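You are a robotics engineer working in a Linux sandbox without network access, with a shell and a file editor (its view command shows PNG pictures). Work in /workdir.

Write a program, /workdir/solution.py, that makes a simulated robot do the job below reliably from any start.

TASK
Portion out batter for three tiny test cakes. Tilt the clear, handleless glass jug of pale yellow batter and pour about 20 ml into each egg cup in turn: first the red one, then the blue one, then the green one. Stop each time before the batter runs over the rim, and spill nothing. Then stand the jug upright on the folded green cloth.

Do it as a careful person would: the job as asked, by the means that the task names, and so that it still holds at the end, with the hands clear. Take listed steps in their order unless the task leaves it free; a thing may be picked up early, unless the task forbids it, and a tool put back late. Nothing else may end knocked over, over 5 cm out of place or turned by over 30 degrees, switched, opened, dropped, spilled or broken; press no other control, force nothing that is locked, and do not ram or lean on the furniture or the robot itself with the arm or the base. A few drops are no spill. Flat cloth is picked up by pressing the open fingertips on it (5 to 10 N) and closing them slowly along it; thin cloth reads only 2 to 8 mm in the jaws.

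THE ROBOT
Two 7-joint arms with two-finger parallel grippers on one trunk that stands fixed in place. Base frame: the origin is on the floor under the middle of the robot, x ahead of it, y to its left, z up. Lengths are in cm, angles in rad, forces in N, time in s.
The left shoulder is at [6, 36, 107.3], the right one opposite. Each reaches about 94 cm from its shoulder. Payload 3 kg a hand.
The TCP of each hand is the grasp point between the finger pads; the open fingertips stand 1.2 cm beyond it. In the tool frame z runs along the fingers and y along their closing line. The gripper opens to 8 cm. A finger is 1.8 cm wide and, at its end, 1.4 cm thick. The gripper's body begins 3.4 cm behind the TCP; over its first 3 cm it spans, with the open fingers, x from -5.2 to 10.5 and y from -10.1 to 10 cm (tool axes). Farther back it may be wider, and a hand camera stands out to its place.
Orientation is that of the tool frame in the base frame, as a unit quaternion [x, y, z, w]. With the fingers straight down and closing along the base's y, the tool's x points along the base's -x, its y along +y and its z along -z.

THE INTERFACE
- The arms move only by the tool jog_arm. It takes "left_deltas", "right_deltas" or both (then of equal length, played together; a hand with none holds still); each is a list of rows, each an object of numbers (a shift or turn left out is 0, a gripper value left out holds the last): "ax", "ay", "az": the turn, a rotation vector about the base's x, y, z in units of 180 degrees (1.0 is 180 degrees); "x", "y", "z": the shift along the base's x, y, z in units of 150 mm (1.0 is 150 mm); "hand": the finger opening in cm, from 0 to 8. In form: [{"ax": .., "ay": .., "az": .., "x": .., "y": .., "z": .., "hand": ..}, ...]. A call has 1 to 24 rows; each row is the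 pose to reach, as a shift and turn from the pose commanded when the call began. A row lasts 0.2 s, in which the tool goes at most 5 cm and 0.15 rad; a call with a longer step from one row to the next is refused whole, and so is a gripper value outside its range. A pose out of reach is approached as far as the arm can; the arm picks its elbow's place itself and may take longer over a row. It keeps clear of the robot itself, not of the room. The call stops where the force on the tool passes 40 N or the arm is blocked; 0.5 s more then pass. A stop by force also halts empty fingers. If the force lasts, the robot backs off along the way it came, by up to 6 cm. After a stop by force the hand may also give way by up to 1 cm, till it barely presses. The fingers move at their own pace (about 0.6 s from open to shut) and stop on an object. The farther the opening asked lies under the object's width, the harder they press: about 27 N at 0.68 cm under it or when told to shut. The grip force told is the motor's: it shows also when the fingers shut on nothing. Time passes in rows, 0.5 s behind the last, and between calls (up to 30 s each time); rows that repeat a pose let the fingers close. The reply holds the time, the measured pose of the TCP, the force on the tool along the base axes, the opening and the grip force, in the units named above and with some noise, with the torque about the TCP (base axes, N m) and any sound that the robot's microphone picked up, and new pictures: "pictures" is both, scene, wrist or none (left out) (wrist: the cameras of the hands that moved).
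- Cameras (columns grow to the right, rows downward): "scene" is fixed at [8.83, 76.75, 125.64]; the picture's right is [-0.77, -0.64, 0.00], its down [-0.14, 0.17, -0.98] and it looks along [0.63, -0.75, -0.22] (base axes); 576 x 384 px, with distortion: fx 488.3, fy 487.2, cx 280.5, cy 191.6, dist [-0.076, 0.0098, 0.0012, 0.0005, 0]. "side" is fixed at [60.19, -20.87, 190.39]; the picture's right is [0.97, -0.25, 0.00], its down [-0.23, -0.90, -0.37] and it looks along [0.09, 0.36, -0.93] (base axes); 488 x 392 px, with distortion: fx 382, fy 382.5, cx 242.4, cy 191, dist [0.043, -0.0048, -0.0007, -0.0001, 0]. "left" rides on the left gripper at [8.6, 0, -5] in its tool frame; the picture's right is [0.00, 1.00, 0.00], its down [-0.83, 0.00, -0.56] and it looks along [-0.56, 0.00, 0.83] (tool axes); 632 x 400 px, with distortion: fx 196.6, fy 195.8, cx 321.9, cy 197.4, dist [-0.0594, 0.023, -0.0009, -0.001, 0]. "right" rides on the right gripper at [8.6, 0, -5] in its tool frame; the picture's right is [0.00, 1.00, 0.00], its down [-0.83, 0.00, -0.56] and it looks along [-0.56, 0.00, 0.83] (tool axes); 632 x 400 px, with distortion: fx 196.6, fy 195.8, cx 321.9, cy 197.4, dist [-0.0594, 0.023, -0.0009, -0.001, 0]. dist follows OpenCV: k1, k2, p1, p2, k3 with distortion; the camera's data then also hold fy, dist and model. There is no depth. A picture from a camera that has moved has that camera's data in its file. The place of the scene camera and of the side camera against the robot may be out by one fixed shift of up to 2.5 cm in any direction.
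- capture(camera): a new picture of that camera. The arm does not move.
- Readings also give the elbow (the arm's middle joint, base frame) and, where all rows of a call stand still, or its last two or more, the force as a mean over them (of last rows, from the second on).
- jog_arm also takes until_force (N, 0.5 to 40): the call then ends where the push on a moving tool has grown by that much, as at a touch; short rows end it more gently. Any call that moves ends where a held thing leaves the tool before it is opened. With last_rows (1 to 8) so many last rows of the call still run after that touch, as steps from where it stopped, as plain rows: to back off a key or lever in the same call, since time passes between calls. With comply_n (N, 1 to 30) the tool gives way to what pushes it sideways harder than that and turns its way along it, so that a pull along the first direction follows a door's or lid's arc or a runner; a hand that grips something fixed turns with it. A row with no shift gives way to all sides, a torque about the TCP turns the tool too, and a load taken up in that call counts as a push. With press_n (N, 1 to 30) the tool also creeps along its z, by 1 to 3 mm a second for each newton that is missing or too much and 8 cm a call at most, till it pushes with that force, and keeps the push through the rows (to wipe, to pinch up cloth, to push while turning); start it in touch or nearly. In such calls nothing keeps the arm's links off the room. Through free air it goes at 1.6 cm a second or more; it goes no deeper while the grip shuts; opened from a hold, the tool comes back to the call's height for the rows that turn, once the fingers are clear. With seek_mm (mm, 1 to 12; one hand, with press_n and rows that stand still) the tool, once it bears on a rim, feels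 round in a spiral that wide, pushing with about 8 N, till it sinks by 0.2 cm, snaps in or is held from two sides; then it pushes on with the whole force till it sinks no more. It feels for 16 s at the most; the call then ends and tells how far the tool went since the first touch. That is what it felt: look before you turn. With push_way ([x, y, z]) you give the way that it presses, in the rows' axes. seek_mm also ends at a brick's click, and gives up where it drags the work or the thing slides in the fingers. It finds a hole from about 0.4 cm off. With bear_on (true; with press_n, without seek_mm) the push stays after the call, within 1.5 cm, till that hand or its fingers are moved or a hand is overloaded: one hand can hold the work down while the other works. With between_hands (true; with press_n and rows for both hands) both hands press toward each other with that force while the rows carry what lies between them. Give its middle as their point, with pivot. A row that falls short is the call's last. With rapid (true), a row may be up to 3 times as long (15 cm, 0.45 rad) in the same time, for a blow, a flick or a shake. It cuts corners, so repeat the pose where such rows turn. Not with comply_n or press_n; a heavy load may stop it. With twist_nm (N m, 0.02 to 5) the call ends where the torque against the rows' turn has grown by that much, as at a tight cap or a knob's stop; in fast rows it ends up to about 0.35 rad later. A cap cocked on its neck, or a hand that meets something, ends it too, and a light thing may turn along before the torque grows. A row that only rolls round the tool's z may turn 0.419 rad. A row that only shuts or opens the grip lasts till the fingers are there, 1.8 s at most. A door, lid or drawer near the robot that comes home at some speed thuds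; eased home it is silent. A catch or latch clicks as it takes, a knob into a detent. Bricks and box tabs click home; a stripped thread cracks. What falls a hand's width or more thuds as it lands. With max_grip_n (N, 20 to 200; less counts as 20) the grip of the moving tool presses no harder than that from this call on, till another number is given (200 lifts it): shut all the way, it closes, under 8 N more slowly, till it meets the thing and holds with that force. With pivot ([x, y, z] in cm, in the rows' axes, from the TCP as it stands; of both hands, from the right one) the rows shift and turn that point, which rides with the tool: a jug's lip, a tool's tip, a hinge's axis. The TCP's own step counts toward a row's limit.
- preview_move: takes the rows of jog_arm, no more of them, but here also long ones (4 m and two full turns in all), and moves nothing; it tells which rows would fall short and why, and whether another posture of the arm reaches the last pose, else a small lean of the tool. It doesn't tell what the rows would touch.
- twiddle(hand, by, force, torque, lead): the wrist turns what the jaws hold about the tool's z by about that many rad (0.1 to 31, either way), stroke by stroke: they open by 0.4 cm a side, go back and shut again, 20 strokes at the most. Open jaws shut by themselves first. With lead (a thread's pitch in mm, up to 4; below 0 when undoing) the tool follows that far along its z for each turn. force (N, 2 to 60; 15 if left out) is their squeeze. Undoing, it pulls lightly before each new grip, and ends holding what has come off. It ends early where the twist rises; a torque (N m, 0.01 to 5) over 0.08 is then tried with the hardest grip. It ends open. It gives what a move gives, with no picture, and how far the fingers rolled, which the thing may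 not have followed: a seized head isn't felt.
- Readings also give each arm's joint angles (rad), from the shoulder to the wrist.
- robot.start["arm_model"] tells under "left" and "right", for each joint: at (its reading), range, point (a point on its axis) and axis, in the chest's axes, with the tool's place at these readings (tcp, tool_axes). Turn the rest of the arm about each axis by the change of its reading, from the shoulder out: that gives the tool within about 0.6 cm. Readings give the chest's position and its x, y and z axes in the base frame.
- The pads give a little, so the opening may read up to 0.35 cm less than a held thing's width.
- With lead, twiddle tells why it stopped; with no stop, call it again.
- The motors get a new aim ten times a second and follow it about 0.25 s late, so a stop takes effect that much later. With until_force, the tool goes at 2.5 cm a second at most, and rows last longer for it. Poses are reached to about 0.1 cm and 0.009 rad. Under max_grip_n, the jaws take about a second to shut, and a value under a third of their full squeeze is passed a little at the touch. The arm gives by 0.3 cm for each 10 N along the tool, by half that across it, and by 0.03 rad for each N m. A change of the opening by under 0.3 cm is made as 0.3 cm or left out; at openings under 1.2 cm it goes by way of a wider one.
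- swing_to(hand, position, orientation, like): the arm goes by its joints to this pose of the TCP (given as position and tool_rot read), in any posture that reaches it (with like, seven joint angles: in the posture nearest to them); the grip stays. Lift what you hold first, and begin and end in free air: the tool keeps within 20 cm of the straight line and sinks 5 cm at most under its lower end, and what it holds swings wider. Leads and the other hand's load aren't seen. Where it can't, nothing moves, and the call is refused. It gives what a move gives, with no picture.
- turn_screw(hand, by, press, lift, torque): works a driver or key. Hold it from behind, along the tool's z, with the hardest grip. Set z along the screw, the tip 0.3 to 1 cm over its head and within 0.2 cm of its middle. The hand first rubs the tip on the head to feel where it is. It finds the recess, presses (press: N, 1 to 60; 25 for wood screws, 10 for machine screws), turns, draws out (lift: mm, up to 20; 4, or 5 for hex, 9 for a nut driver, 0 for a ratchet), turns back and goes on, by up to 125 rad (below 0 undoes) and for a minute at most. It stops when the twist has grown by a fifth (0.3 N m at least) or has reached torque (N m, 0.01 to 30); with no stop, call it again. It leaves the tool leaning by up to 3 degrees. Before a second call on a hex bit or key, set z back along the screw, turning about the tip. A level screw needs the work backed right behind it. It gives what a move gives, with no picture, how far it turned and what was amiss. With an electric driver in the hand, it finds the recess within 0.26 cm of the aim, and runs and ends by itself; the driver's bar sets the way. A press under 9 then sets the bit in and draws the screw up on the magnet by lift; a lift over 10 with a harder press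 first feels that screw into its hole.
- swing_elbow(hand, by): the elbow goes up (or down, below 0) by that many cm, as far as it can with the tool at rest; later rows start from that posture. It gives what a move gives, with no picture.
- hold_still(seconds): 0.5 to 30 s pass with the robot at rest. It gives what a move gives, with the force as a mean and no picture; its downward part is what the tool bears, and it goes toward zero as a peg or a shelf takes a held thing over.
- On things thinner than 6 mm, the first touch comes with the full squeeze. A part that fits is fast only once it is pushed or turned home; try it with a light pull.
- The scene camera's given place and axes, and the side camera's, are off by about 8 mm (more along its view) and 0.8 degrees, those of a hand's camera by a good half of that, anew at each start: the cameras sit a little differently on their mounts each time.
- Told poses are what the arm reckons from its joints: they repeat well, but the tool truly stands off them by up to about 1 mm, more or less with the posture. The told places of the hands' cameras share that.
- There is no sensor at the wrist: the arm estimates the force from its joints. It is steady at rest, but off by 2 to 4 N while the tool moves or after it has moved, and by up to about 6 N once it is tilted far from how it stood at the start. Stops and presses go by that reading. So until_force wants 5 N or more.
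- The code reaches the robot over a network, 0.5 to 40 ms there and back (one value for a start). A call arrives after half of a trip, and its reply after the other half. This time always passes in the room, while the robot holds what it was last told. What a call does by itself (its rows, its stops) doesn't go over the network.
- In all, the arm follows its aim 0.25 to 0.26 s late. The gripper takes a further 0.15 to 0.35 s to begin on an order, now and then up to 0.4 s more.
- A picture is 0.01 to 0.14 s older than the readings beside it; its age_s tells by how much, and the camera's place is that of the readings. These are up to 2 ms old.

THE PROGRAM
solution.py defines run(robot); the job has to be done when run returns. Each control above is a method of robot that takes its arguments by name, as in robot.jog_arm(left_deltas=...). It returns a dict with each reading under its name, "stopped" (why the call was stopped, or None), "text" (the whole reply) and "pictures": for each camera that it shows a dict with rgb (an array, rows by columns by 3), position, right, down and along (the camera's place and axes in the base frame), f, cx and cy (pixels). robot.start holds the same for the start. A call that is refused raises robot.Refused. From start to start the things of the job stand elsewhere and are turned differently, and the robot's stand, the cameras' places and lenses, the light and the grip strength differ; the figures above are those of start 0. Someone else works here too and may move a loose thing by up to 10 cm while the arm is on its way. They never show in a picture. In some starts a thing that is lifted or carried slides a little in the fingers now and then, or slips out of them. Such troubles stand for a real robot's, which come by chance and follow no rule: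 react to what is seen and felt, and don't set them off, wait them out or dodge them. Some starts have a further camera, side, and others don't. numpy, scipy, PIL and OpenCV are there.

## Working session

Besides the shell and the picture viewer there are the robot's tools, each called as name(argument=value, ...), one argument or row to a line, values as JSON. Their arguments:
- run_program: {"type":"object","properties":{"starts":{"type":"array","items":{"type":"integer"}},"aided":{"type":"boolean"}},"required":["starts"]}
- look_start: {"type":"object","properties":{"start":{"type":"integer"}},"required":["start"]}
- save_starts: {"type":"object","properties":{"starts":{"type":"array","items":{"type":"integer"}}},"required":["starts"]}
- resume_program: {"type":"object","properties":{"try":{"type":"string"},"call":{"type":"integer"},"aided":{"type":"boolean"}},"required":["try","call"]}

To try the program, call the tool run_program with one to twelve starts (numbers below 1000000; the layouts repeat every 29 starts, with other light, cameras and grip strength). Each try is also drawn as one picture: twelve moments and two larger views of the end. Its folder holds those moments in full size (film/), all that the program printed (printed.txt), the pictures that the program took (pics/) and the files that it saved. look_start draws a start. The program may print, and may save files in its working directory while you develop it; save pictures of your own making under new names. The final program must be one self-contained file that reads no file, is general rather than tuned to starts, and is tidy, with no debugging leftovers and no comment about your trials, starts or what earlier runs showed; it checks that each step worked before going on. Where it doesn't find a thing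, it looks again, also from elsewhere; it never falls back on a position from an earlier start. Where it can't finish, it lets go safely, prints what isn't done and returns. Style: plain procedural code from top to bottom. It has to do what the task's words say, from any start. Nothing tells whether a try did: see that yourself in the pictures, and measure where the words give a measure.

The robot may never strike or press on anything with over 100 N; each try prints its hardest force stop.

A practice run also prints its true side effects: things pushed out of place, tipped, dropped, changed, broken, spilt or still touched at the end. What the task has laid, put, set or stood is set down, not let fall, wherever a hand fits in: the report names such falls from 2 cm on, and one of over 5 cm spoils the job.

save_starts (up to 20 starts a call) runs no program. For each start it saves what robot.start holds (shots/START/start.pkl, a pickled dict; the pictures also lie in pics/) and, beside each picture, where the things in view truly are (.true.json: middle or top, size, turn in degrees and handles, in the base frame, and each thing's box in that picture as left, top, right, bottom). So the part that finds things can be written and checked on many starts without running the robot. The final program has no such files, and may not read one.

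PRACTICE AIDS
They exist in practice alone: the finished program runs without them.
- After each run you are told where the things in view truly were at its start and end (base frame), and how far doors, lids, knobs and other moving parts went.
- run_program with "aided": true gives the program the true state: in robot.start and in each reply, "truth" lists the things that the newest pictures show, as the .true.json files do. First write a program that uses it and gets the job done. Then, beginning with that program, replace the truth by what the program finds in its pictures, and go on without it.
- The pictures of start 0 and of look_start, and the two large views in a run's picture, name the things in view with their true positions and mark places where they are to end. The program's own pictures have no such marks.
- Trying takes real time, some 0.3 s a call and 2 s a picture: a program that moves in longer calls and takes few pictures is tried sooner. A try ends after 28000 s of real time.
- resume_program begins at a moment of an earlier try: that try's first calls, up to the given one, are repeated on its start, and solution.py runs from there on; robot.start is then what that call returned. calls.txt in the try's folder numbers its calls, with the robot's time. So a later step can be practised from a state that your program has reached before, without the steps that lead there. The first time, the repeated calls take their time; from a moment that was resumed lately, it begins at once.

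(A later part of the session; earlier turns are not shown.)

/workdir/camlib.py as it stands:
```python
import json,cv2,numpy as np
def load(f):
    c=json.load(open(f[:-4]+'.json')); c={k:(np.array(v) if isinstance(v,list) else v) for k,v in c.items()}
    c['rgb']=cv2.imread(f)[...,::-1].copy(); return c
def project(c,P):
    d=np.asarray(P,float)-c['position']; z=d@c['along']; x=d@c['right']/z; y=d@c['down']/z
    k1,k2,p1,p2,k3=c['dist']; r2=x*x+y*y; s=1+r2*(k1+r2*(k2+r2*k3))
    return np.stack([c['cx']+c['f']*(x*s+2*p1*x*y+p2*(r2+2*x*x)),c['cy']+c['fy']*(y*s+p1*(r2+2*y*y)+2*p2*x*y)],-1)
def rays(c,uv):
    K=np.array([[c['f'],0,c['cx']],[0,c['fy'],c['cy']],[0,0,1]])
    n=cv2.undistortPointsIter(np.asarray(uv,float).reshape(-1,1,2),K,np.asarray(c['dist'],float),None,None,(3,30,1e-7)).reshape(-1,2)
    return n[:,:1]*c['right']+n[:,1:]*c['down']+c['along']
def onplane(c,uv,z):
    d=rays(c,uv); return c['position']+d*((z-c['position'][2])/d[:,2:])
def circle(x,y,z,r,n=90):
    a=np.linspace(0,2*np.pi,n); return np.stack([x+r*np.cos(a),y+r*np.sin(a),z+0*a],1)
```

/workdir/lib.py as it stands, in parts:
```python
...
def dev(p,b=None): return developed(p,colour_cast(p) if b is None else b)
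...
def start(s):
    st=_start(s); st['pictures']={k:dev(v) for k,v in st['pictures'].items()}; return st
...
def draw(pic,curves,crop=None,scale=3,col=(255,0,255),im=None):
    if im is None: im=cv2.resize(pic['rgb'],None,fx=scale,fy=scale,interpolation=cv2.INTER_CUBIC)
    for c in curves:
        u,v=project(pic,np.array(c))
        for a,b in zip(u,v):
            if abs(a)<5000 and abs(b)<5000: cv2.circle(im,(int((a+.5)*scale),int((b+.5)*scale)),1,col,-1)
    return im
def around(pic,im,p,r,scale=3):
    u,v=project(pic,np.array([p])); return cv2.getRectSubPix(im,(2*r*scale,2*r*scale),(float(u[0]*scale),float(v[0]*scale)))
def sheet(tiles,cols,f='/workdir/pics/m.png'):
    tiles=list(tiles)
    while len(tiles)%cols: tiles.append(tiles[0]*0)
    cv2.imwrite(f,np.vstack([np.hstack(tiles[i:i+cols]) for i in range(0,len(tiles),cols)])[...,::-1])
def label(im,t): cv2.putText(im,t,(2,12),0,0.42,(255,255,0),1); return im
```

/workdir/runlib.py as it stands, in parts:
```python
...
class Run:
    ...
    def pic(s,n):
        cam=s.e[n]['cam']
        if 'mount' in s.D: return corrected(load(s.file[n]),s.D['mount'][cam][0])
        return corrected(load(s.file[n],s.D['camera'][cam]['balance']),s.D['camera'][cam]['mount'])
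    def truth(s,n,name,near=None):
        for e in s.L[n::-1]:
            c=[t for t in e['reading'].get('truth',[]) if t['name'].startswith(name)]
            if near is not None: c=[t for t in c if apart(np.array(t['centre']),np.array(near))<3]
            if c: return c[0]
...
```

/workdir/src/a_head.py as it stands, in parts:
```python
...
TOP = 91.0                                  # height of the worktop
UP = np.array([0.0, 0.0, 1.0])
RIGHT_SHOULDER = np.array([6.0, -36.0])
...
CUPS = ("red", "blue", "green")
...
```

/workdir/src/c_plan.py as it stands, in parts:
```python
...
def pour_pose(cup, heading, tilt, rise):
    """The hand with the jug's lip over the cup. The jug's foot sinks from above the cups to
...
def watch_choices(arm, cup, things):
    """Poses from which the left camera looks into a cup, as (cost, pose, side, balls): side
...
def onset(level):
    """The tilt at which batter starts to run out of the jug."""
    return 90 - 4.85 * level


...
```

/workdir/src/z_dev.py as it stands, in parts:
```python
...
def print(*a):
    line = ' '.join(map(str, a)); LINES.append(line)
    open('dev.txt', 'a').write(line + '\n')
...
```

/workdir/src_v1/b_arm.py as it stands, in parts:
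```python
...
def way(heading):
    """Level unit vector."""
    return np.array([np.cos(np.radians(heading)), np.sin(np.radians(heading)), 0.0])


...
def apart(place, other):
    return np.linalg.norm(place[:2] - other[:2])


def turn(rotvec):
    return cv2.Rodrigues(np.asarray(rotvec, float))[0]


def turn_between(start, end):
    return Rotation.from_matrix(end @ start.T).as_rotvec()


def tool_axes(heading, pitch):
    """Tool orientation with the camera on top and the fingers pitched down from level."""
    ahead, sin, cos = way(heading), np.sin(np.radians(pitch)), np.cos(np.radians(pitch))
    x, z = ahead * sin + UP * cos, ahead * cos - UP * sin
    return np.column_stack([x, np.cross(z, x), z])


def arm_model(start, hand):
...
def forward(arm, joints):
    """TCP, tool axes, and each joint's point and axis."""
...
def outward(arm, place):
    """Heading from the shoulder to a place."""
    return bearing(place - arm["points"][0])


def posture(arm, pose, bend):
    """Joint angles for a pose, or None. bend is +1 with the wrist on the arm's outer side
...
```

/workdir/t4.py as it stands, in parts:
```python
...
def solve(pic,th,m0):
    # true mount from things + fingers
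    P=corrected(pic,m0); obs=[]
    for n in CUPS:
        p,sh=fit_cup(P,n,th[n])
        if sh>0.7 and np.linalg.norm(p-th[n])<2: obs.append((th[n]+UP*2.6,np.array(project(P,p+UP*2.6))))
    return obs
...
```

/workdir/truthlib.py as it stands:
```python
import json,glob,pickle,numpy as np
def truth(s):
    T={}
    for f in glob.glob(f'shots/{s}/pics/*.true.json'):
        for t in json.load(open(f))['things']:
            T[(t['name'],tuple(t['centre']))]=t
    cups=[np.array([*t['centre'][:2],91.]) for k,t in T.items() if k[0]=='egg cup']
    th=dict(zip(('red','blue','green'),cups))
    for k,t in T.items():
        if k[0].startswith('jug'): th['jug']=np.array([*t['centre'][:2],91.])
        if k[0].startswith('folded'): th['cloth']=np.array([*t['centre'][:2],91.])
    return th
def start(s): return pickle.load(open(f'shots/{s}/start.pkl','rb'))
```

View /workdir/runs/016_start5/film.png

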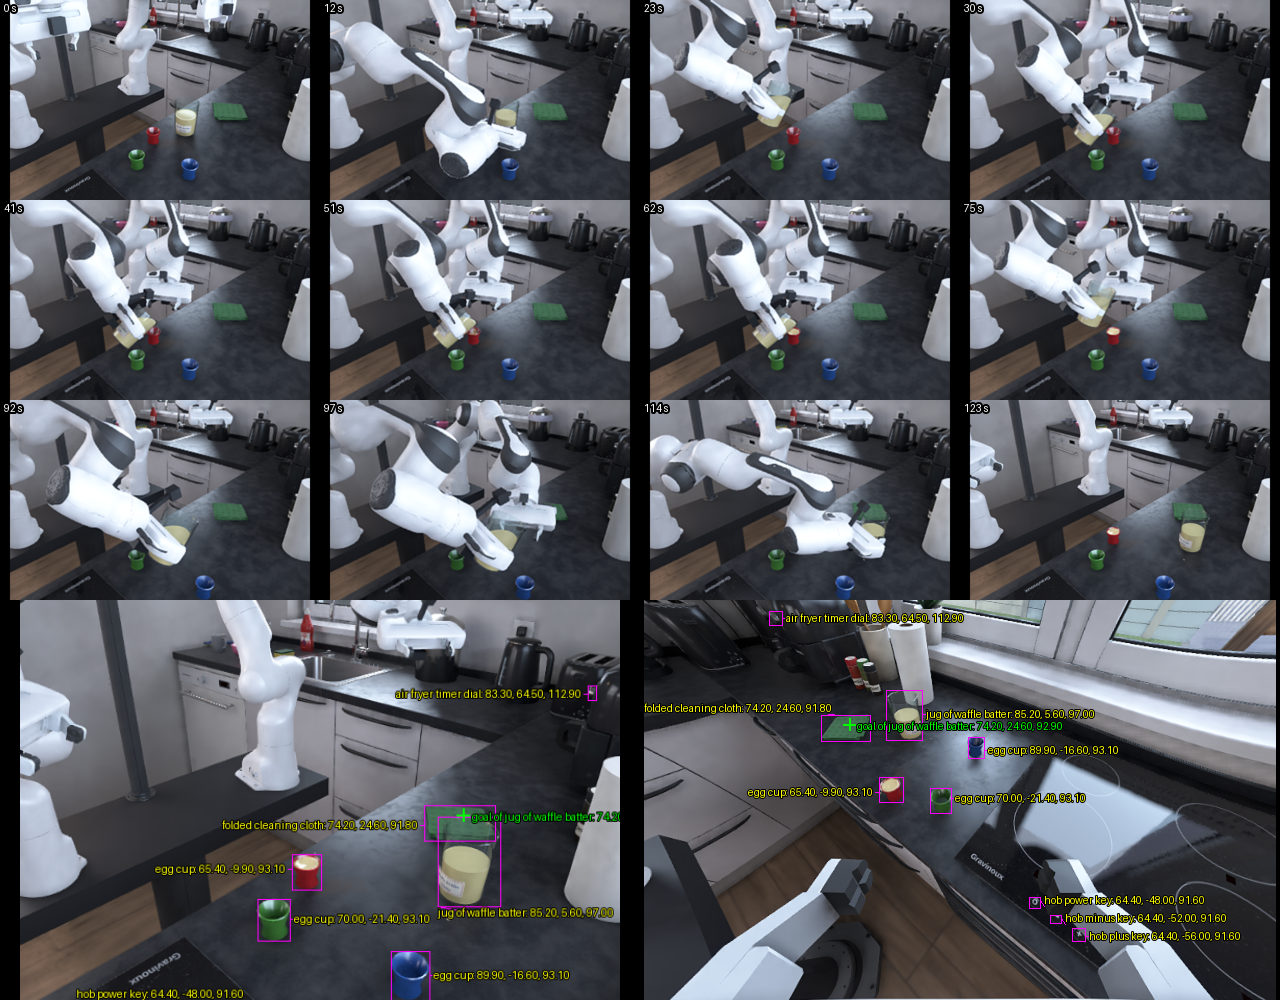

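View /workdir/runs/016_start0/film.png

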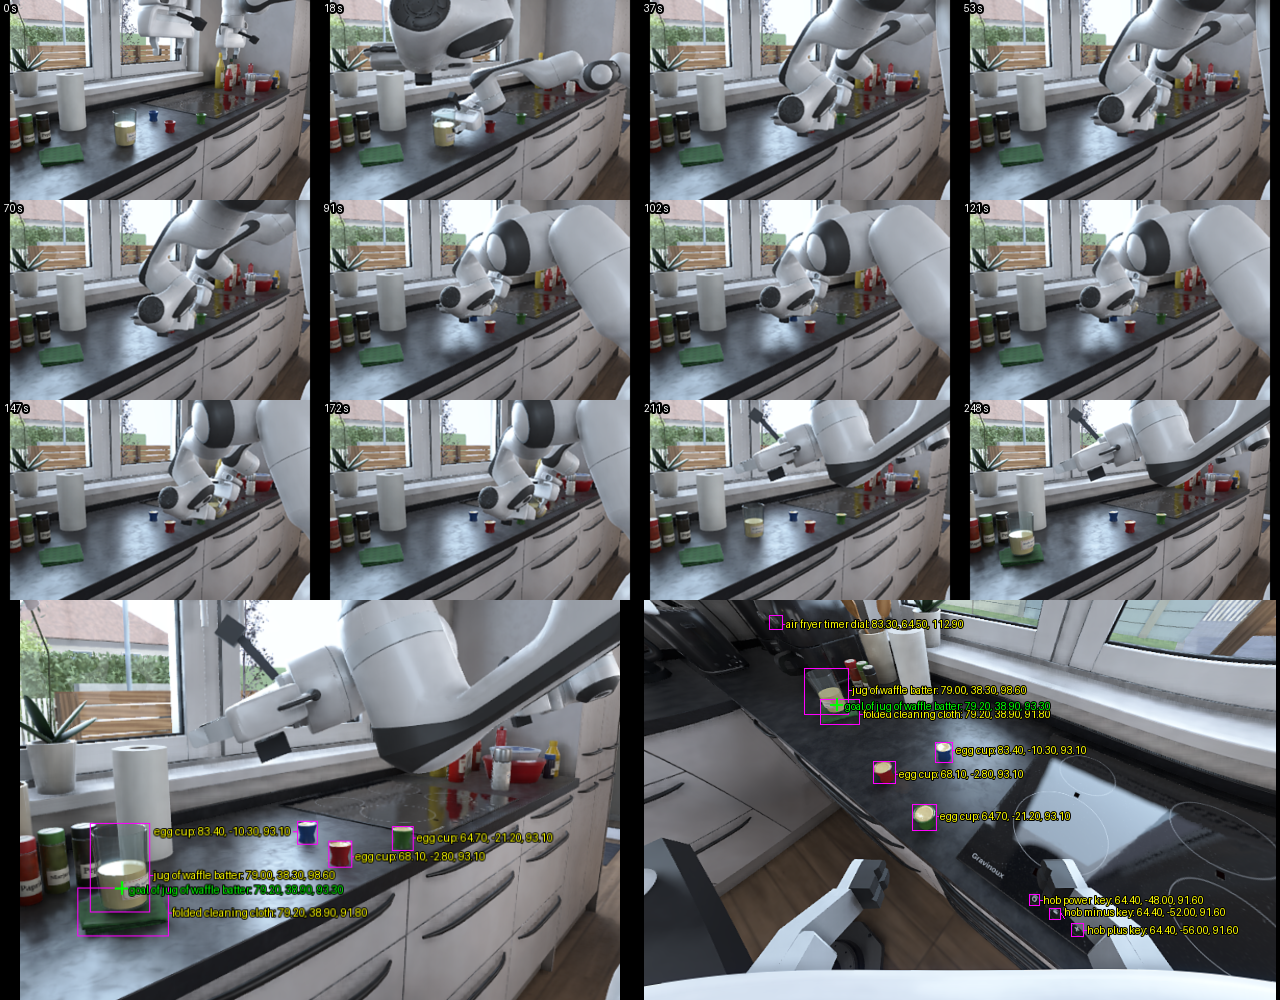

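```bash
cd /workdir && cat > t20.py <<'EOF'
from lib import *
st=start(5); th=truth(5); arms={h:arm_model(st,h) for h in ('left','right')}
print(arms['right']['range'], arms['right']['points'], arms['right']['tcp'])
th['blue']=np.array([89.9,-16.6,91.])
print('watches',len(watch_choices(arms['left'],th['blue'],th)))
arm=arms['right']; cup=th['blue']; tilt=57
for slant in range(1,102,6):
    h=outward(arm,cup)+slant
    js=[posture(arm,pour_pose(cup,h,a,0),1) for a in (28,42,48,tilt-2,tilt+4.5,tilt+9)]
    print(slant,round(h),[None if j is None else j[[2,3,4,5,6]].round(1).tolist() for j in js[::2]+js[-1:]])
for s in range(29):
    t=truth(s); print(s,[ (n[0],t[n][:2].round(0).tolist(),round(apart(t[n],np.r_[RIGHT_SHOULDER,0])),round(apart(t[n],np.r_[6,36,0]))) for n in (*CUPS,'jug','cloth')])
EOF
python3 t20.py
```

```text
[[-2.86 -1.73 -2.86  0.1  -2.86 -0.58 -3.65]
 [ 2.86  1.73  2.86  3.04  2.86  3.12  2.08]] [[  5.98 -36.   107.31]
 [  5.98 -36.   107.31]
 [ -1.86 -35.97 137.92]
 [  6.11 -35.39 139.96]
 [ 44.9  -32.68 145.53]
 [ 44.9  -32.68 145.53]
 [ 53.68 -32.1  134.83]] [ 53.68 -32.11 124.83]
watches 13
1 14 [None, None, None, None]
7 20 [None, None, None, None]
13 26 [None, None, None, None]
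19 32 [None, None, None, None]
25 38 [[-0.1, 1.5, 1.1, 0.5, 1.8], None, None, None]
31 44 [[-0.1, 1.5, 1.1, 0.6, 1.8], None, None, None]
37 50 [[-0.1, 1.4, 1.1, 0.7, 1.7], None, None, None]
43 56 [[-0.1, 1.3, 1.0, 0.8, 1.6], [-0.1, 1.2, 0.6, 0.9, 1.9], None, None]
49 62 [[-0.1, 1.2, 1.0, 0.9, 1.6], [-0.1, 1.1, 0.6, 1.0, 1.9], None, None]
55 68 [[-0.1, 1.1, 1.0, 1.1, 1.6], [-0.1, 1.0, 0.6, 1.1, 1.8], None, None]
61 74 [[-0.0, 0.9, 0.9, 1.2, 1.6], [-0.0, 0.8, 0.6, 1.2, 1.7], None, None]
67 80 [None, None, None, None]
73 86 [None, None, None, None]
79 92 [None, None, None, None]
85 98 [None, None, None, None]
91 104 [None, None, None, None]
97 110 [None, None, None, None]
0 [('r', [68.0, -3.0], 70, 73), ('b', [83.0, -10.0], 82, 90), ('g', [65.0, -21.0], 61, 82), ('j', [72.0, 17.0], 85, 69), ('c', [79.0, 39.0], 105, 73)]
1 [('r', [63.0, -18.0], 60, 79), ('b', [84.0, -27.0], 78, 100), ('g', [62.0, -37.0], 56, 92), ('j', [71.0, -7.0], 71, 78), ('c', [78.0, 41.0], 106, 72)]
2 [('r', [61.0, 11.0], 73, 61), ('b', [79.0, -22.0], 74, 93), ('g', [70.0, -27.0], 64, 90), ('j', [79.0, 14.0], 88, 76), ('c', [74.0, 46.0], 107, 68)]
3 [('r', [69.0, -4.0], 71, 74), ('b', [82.0, -12.0], 80, 90), ('g', [63.0, -27.0], 58, 85), ('j', [72.0, 7.0], 79, 72), ('c', [72.0, 26.0], 91, 67)]
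4 [('r', [62.0, 4.0], 68, 64), ('b', [84.0, -21.0], 79, 97), ('g', [71.0, -32.0], 65, 94), ('j', [72.0, 1.0], 75, 74), ('c', [78.0, 36.0], 102, 72)]
5 [('r', [65.0, -10.0], 65, 75), ('b', [83.0, -14.0], 80, 92), ('g', [70.0, -21.0], 66, 86), ('j', [69.0, 2.0], 74, 72), ('c', [74.0, 25.0], 91, 69)]
6 [('r', [65.0, -20.0], 61, 81), ('b', [84.0, -22.0], 79, 97), ('g', [71.0, -36.0], 65, 97), ('j', [63.0, 4.0], 69, 66), ('c', [82.0, 36.0], 105, 76)]
7 [('r', [71.0, -12.0], 69, 81), ('b', [78.0, -20.0], 74, 91), ('g', [62.0, -24.0], 57, 82), ('j', [71.0, 2.0], 76, 74), ('c', [80.0, 39.0], 105, 74)]
8 [('r', [58.0, -14.0], 56, 72), ('b', [72.0, -27.0], 66, 91), ('g', [60.0, -31.0], 55, 86), ('j', [62.0, 3.0], 68, 64), ('c', [64.0, 35.0], 92, 58)]
9 [('r', [72.0, -8.0], 72, 80), ('b', [86.0, -20.0], 82, 98), ('g', [72.0, -31.0], 67, 94), ('j', [69.0, 11.0], 78, 68), ('c', [81.0, 42.0], 108, 75)]
10 [('r', [66.0, -13.0], 64, 77), ('b', [70.0, -25.0], 65, 89), ('g', [64.0, -32.0], 58, 90), ('j', [68.0, 12.0], 78, 67), ('c', [71.0, 37.0], 98, 65)]
11 [('r', [59.0, -13.0], 58, 72), ('b', [76.0, -19.0], 72, 89), ('g', [62.0, -24.0], 57, 82), ('j', [60.0, 13.0], 73, 59), ('c', [76.0, 27.0], 94, 71)]
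12 [('r', [64.0, 8.0], 73, 64), ('b', [80.0, -20.0], 76, 93), ('g', [66.0, -23.0], 61, 84), ('j', [76.0, 6.0], 82, 77), ('c', [66.0, 26.0], 86, 61)]
13 [('r', [71.0, -12.0], 69, 81), ('b', [83.0, -23.0], 78, 97), ('g', [70.0, -26.0], 65, 89), ('j', [76.0, 10.0], 83, 74), ('c', [79.0, 25.0], 95, 74)]
14 [('r', [62.0, 8.0], 71, 63), ('b', [82.0, -18.0], 78, 93), ('g', [65.0, -28.0], 60, 87), ('j', [75.0, 5.0], 80, 76), ('c', [80.0, 39.0], 105, 74)]
15 [('r', [64.0, -6.0], 66, 71), ('b', [76.0, -21.0], 71, 90), ('g', [72.0, -30.0], 66, 93), ('j', [68.0, 6.0], 75, 69), ('c', [75.0, 26.0], 93, 69)]
16 [('r', [63.0, -4.0], 65, 70), ('b', [76.0, -21.0], 71, 90), ('g', [65.0, -24.0], 61, 85), ('j', [73.0, 6.0], 79, 73), ('c', [75.0, 47.0], 108, 70)]
17 [('r', [62.0, -12.0], 61, 74), ('b', [78.0, -25.0], 73, 94), ('g', [62.0, -28.0], 57, 86), ('j', [71.0, 1.0], 75, 74), ('c', [66.0, 26.0], 86, 60)]
18 [('r', [64.0, -1.0], 68, 69), ('b', [82.0, -18.0], 78, 93), ('g', [65.0, -24.0], 60, 84), ('j', [70.0, 14.0], 81, 68), ('c', [86.0, 10.0], 92, 84)]
19 [('r', [68.0, -11.0], 67, 78), ('b', [82.0, -22.0], 77, 96), ('g', [66.0, -28.0], 61, 88), ('j', [75.0, 6.0], 81, 75), ('c', [82.0, 30.0], 100, 76)]
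20 [('r', [64.0, -8.0], 64, 73), ('b', [84.0, -12.0], 82, 92), ('g', [70.0, -20.0], 66, 86), ('j', [64.0, 16.0], 78, 61), ('c', [77.0, 42.0], 105, 71)]
21 [('r', [68.0, -5.0], 69, 74), ('b', [86.0, -24.0], 81, 100), ('g', [72.0, -31.0], 66, 94), ('j', [77.0, 4.0], 81, 78), ('c', [84.0, 20.0], 96, 80)]
22 [('r', [64.0, -18.0], 61, 79), ('b', [79.0, -21.0], 75, 92), ('g', [64.0, -26.0], 59, 85), ('j', [68.0, 2.0], 73, 71), ('c', [65.0, 18.0], 80, 62)]
23 [('r', [70.0, -1.0], 73, 74), ('b', [83.0, -18.0], 79, 94), ('g', [70.0, -27.0], 65, 89), ('j', [67.0, 13.0], 78, 65), ('c', [71.0, 34.0], 96, 65)]
24 [('r', [64.0, -9.0], 64, 73), ('b', [77.0, -14.0], 74, 87), ('g', [62.0, -19.0], 58, 79), ('j', [66.0, 6.0], 73, 67), ('c', [70.0, 40.0], 99, 64)]
25 [('r', [68.0, -3.0], 70, 73), ('b', [81.0, -20.0], 76, 94), ('g', [67.0, -26.0], 61, 86), ('j', [69.0, 8.0], 77, 69), ('c', [70.0, 36.0], 96, 64)]
26 [('r', [58.0, -12.0], 58, 71), ('b', [79.0, -16.0], 75, 89), ('g', [57.0, -24.0], 52, 78), ('j', [64.0, 8.0], 73, 64), ('c', [64.0, 38.0], 94, 58)]
27 [('r', [56.0, -7.0], 58, 66), ('b', [77.0, -17.0], 74, 89), ('g', [62.0, -26.0], 57, 84), ('j', [61.0, 8.0], 71, 62), ('c', [63.0, 45.0], 99, 58)]
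28 [('r', [58.0, -4.0], 61, 65), ('b', [72.0, -21.0], 67, 87), ('g', [56.0, -24.0], 52, 78), ('j', [71.0, -1.0], 74, 74), ('c', [72.0, 22.0], 88, 67)]
```

```bash
cd /workdir && grep -h MOVED runs/*/dev.txt runs/*/printed.txt | cut -c1-170 | sort -u | head -40; cat > t21.py <<'EOF'
from lib import *
st=start(5); arm=arm_model(st,'right')
def ik(place,axes,seed,j3=0.6):
    joints=seed.copy(); low, high = arm["range"] + [[0.1], [-0.1]]; low[[3, 5]] = 0.65, 0.4
    for _ in range(40):
        tcp, tool, points, spins = forward(arm, joints)
        error = np.r_[(place - tcp) / 30, turn_between(tool, axes)]
        if np.abs(error).max() < 2e-3: return joints if abs(joints[2]) < j3 else None
        J = np.vstack([np.cross(spins, tcp - points).T / 30, spins.T]); J[:, 2] *= 0.6
        step = J.T @ np.linalg.solve(J @ J.T + 0.002 * np.eye(6), error); step[2] *= 0.6
        joints = np.clip(joints + step * min(1, 0.5 / np.abs(step).max()), low, high)
def ok(dist,bend,slant,phi,tilt,j3=0.6):
    cup=np.r_[RIGHT_SHOULDER,TOP]+way(13)*dist; h=13+slant; d=h+phi; seed=None
    for a in (28,42,48,tilt-2,tilt+4.5):
        foot=np.interp(a,[28,48],[8.5,1]); height=max(foot+12*np.cos(np.radians(a)),7.3)
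        R=turn(np.cross(UP,way(d))*np.radians(a)); axes=R@tool_axes(h,12)
        lip=R@(UP*6.1+way(h)*0.95+way(d)*4.05); place=cup+way(d)*0.7+UP*height-lip
        if seed is None:
            roll=1.3; seed=np.array([np.radians(13),0.5,0,1.7,bend*roll,0.9,bend*(2.7-roll)])
        seed=ik(place,axes,seed,j3)
        if seed is None: return None
    return seed
for tilt in (54,62,70):
  for bend,phi,j3 in ((1,0,.6),(1,0,1.2),(1,20,.6),(1,40,.6),(1,60,.6),(-1,0,.6)):
    out=[]
    for dist in (78,82,85,88,91,94):
        g=[s for s in range(-90,100,5) if (bend>0 and s>0 or bend<0 and s<25) and ok(dist,bend,s,phi,tilt,j3) is not None]
        out.append(f'{dist}:'+(f'{g[0]}..{g[-1]}' if g else '-'))
    print(tilt,bend,phi,j3,out)
EOF
time python3 t21.py
```

```text
  T[105] egg1 [ 86.  -15.1  93.1] -120.0 0 t 86.7 MOVED from [ 83.2 -14.   93.1] hands before/after [[67, 16], [13, 15]]
  T[107] egg1 [ 89.6 -16.5  93.1] -125.0 0 t 86.7 MOVED from [ 86.5 -15.3  93.1] hands before/after [[70, 16], [15, 16]]
54 1 0 0.6 ['78:45..80', '82:50..70', '85:50..60', '88:-', '91:-', '94:-']
54 1 0 1.2 ['78:45..80', '82:50..70', '85:50..60', '88:-', '91:-', '94:-']
54 1 20 0.6 ['78:35..80', '82:35..70', '85:35..65', '88:40..55', '91:40..40', '94:-']
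54 1 40 0.6 ['78:55..80', '82:50..70', '85:45..60', '88:40..55', '91:35..45', '94:30..30']
54 1 60 0.6 ['78:50..80', '82:50..70', '85:50..60', '88:45..50', '91:-', '94:-']
54 -1 0 0.6 ['78:-80..-30', '82:-70..-25', '85:-60..-25', '88:-45..-25', '91:-30..-20', '94:-']
62 1 0 0.6 ['78:55..80', '82:55..70', '85:-', '88:-', '91:-', '94:-']
62 1 0 1.2 ['78:55..80', '82:55..70', '85:-', '88:-', '91:-', '94:-']
62 1 20 0.6 ['78:40..80', '82:40..70', '85:40..65', '88:45..55', '91:-', '94:-']
62 1 40 0.6 ['78:60..80', '82:55..70', '85:50..60', '88:40..55', '91:35..45', '94:-']
62 1 60 0.6 ['78:55..80', '82:55..70', '85:55..60', '88:50..50', '91:-', '94:-']
62 -1 0 0.6 ['78:-80..-30', '82:-70..-25', '85:-55..-25', '88:-35..-25', '91:-', '94:-']
70 1 0 0.6 ['78:60..80', '82:60..60', '85:-', '88:-', '91:-', '94:-']
70 1 0 1.2 ['78:60..80', '82:60..60', '85:-', '88:-', '91:-', '94:-']
70 1 20 0.6 ['78:45..80', '82:45..70', '85:45..65', '88:45..50', '91:-', '94:-']
70 1 40 0.6 ['78:65..80', '82:60..70', '85:50..60', '88:40..55', '91:35..45', '94:-']
70 1 60 0.6 ['78:60..80', '82:60..70', '85:60..60', '88:-', '91:-', '94:-']
70 -1 0 0.6 ['78:-80..-30', '82:-60..-25', '85:-35..-25', '88:-', '91:-', '94:-']
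real	0m21.062s
user	0m20.981s
sys	0m0.123s
```

```bash
cd /workdir && cat > t22.py <<'EOF'
from runlib import *
import re,sys
tiles=[]
for d in sorted(glob.glob(f'runs/{sys.argv[1]}_start*')):
    R=Run(d.split('/')[1]); txt=open(d+'/dev.txt').read()
    for name in CUPS:
        rows=[(int(a),float(b),float(c),float(e)) for a,b,c,e in re.findall(r'\[(\d+)\] t=([\d.]+) cup_volume '+name+r' ([\d.]+) tilt ([\d.-]+)',txt)]
        if len(rows)<5: continue
        n=rows[-1][0]; lvl=R.e[rows[1][0]]['level']; first=[r for r in rows if r[2]>0][0]
        print(R.name,name,f'level {lvl:.2f} onset {onset(lvl):.1f} start {rows[1][3]-onset(lvl):+.1f} first {first[3]-onset(lvl):+.1f} max {max(r[3] for r in rows)-onset(lvl):+.1f} stop {rows[-2][2]} end {rows[-1][2]} dur {rows[-2][1]-rows[1][1]:.0f}')
        p=R.pic(n); cup=R.e[n]['things'][name]
        tiles.append(label(around(p,draw(p,[],scale=3),cup+UP*2,34),f'{R.name[4:]} {rows[-1][2]}'))
sheet(tiles,6)
EOF
python3 t22.py 016
```

```text
016_start0 red level 7.44 onset 53.9 start -4.5 first +0.3 max +2.1 stop 16.5 end 17.5 dur 33
016_start0 blue level 7.03 onset 55.9 start -1.1 first +0.4 max +3.0 stop 17.0 end 17.7 dur 27
016_start0 green level 6.61 onset 58.0 start -0.3 first +1.8 max +3.0 stop 16.5 end 18.5 dur 20
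016_start11 red level 6.82 onset 56.9 start -4.5 first +0.3 max +3.3 stop 16.8 end 17.9 dur 49
016_start11 blue level 6.39 onset 59.0 start -0.0 first +1.2 max +3.2 stop 17.3 end 17.7 dur 27
016_start11 green level 5.96 onset 61.1 start -0.1 first +2.9 max +2.9 stop 17.2 end 18.9 dur 21
016_start15 red level 6.94 onset 56.3 start -4.5 first +0.9 max +2.9 stop 16.8 end 17.7 dur 36
016_start15 blue level 6.52 onset 58.4 start -0.4 first +0.8 max +3.4 stop 17.0 end 17.8 dur 30
016_start15 green level 6.09 onset 60.5 start -32.5 first +1.9 max +3.3 stop 16.8 end 17.1 dur 34
016_start24 red level 5.76 onset 62.1 start -4.5 first +0.0 max +2.0 stop 18.3 end 18.9 dur 37
016_start24 blue level 5.30 onset 64.3 start -1.4 first +0.4 max +2.1 stop 17.6 end 18.0 dur 28
016_start24 green level 4.86 onset 66.5 start -1.3 first +0.8 max +2.2 stop 16.9 end 18.2 dur 25
016_start3 red level 5.49 onset 63.4 start -4.5 first -0.3 max +1.0 stop 16.9 end 17.8 dur 34
016_start3 blue level 5.06 onset 65.5 start -4.5 first +0.6 max +2.0 stop 16.6 end 17.7 dur 34
016_start3 green level 4.62 onset 67.6 start -1.3 first +5.0 max +6.1 stop 17.5 end 17.4 dur 38
016_start5 red level 7.27 onset 54.7 start -4.5 first +0.3 max +2.4 stop 16.5 end 17.5 dur 33
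```

View /workdir/pics/m.png

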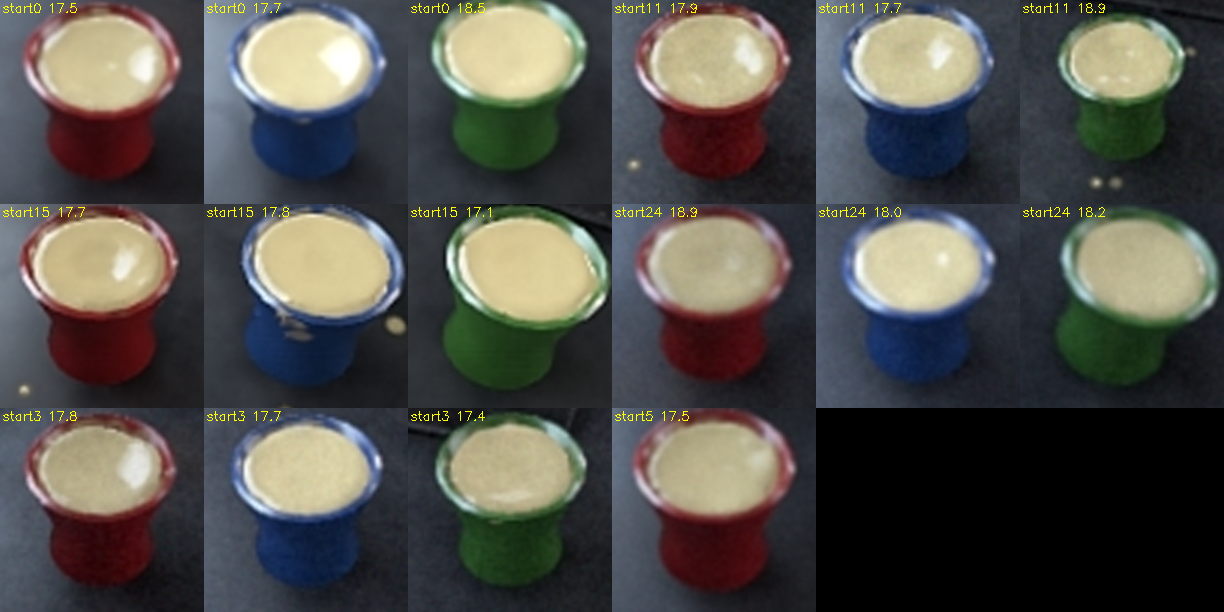

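```bash
cd /workdir && cat > t23.py <<'EOF'
from runlib import *
import re,sys
tiles=[]
for arg in sys.argv[1:]:
    run,name=arg.split(':'); R=Run(run); txt=open(f'runs/{run}/dev.txt').read()
    rows=[(int(a),float(b),float(c),float(e)) for a,b,c,e in re.findall(r'\[(\d+)\] t=([\d.]+) cup_volume '+name+r' ([\d.]+) tilt ([\d.-]+)',txt)]
    print(arg,[(r[2],r[3]) for r in rows])
    for i in np.linspace(1,len(rows)-1,16).round().astype(int):
        n=rows[i][0]; p=R.pic(n); cup=R.e[n]['things'][name]
        tiles.append(label(around(p,draw(p,[],scale=2),cup+UP*4.5,42,2),f'{n} {rows[i][2]} {rows[i][3]}'))
sheet(tiles,8)
EOF
python3 t23.py 016_start15:blue 016_start11:green 016_start3:green; grep "in hand" runs/016_start3/dev.txt runs/016_start15/dev.txt runs/016_start11/dev.txt
```

```text
016_start15:blue [(0.0, 28.0), (0.0, 58.0), (0.0, 58.3), (0.0, 58.6), (0.0, 58.9), (1.5, 59.2), (1.6, 59.2), (2.1, 59.2), (2.6, 59.5), (2.8, 59.5), (2.6, 59.8), (3.2, 59.8), (3.6, 60.1), (4.3, 60.1), (5.1, 60.4), (5.3, 60.4), (6.2, 60.7), (6.8, 60.7), (7.5, 61.0), (8.0, 61.0), (8.6, 61.3), (9.5, 61.3), (10.8, 61.6), (12.1, 61.6), (12.9, 61.6), (14.3, 61.6), (14.4, 61.6), (15.4, 61.6), (15.6, 61.6), (16.1, 61.8), (16.5, 61.8), (17.0, 61.8), (17.8, 28.0)]
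016_start11:green [(0.0, 28.0), (0.0, 61.0), (0.0, 61.3), (0.0, 61.6), (0.0, 61.9), (0.0, 62.2), (0.0, 62.5), (0.0, 62.8), (0.0, 63.1), (0.0, 63.4), (0.0, 63.7), (5.3, 64.0), (6.2, 64.0), (8.1, 64.0), (9.4, 64.0), (10.6, 64.0), (12.1, 64.0), (12.6, 64.0), (14.1, 64.0), (14.4, 64.0), (15.2, 64.0), (15.8, 64.0), (16.3, 64.0), (17.2, 64.0), (18.9, 28.0)]
016_start3:green [(0.0, 28.0), (0.0, 66.3), (0.0, 66.6), (0.0, 66.9), (0.0, 67.2), (0.0, 67.5), (0.0, 67.8), (0.0, 68.1), (0.0, 68.4), (0.0, 68.7), (0.0, 69.0), (0.0, 69.3), (0.0, 69.6), (0.0, 69.9), (0.0, 70.2), (0.0, 70.5), (0.0, 70.8), (0.0, 71.1), (0.0, 71.4), (0.0, 71.7), (0.0, 72.0), (0.0, 72.3), (1.9, 72.6), (3.4, 72.6), (4.7, 72.6), (5.6, 72.6), (6.9, 72.6), (7.5, 72.6), (8.4, 72.9), (8.7, 72.9), (9.0, 73.2), (10.2, 73.2), (10.9, 73.2), (10.9, 73.5), (12.0, 73.5), (12.5, 73.5), (13.0, 73.5), (14.2, 73.5), (14.6, 73.5), (15.7, 73.5), (16.2, 73.5), (16.3, 73.5), (16.6, 73.7), (17.5, 73.7), (17.4, 28.0)]
runs/016_start3/dev.txt:  T[14] in hand [ 0.16  0.01  0.91 -0.14] w 7.48 yaw 35
runs/016_start3/dev.txt:  T[37] in hand [-0.08  0.05  0.84  1.  ] w 7.81 yaw 14
runs/016_start3/dev.txt:  T[40] in hand [-0.16  0.04  1.04  1.01] w 7.73 yaw 14
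runs/016_start3/dev.txt:  T[156] in hand [-0.1   0.01  1.01 -0.64] w 7.73 yaw 32
runs/016_start3/dev.txt:  T[210] in hand [-0.17 -0.04  1.27 -2.  ] w 7.62 yaw 10
runs/016_start3/dev.txt:  T[219] in hand [-0.17  0.06  1.5  -4.32] w 7.54 yaw 22
runs/016_start3/dev.txt:  T[313] in hand [-0.19  0.01  1.6  -2.19] w 7.52 yaw 1
runs/016_start3/dev.txt:  T[314] in hand [-0.15 -0.01  1.62  3.96] w 7.5 yaw 2
runs/016_start3/dev.txt:  T[319] in hand [-0.16 -0.04  1.56  1.91] w 7.5 yaw 1
runs/016_start3/dev.txt:  T[320] in hand [-0.37  0.14  1.78 -0.21] w 8.0 yaw 1
runs/016_start15/dev.txt:  T[14] in hand [ 0.07 -0.01  0.89 -0.08] w 7.7 yaw 10
runs/016_start11/dev.txt:  T[14] in hand [-2.09 -0.05  0.99  0.82] w 7.72 yaw 4
runs/016_start11/dev.txt:  T[30] in hand [ 0.15 -0.05  0.95 -0.48] w 7.55 yaw 5
runs/016_start11/dev.txt:  T[301] in hand [ 0.11 -0.14  0.88 -0.16] w 7.65 yaw 8
```

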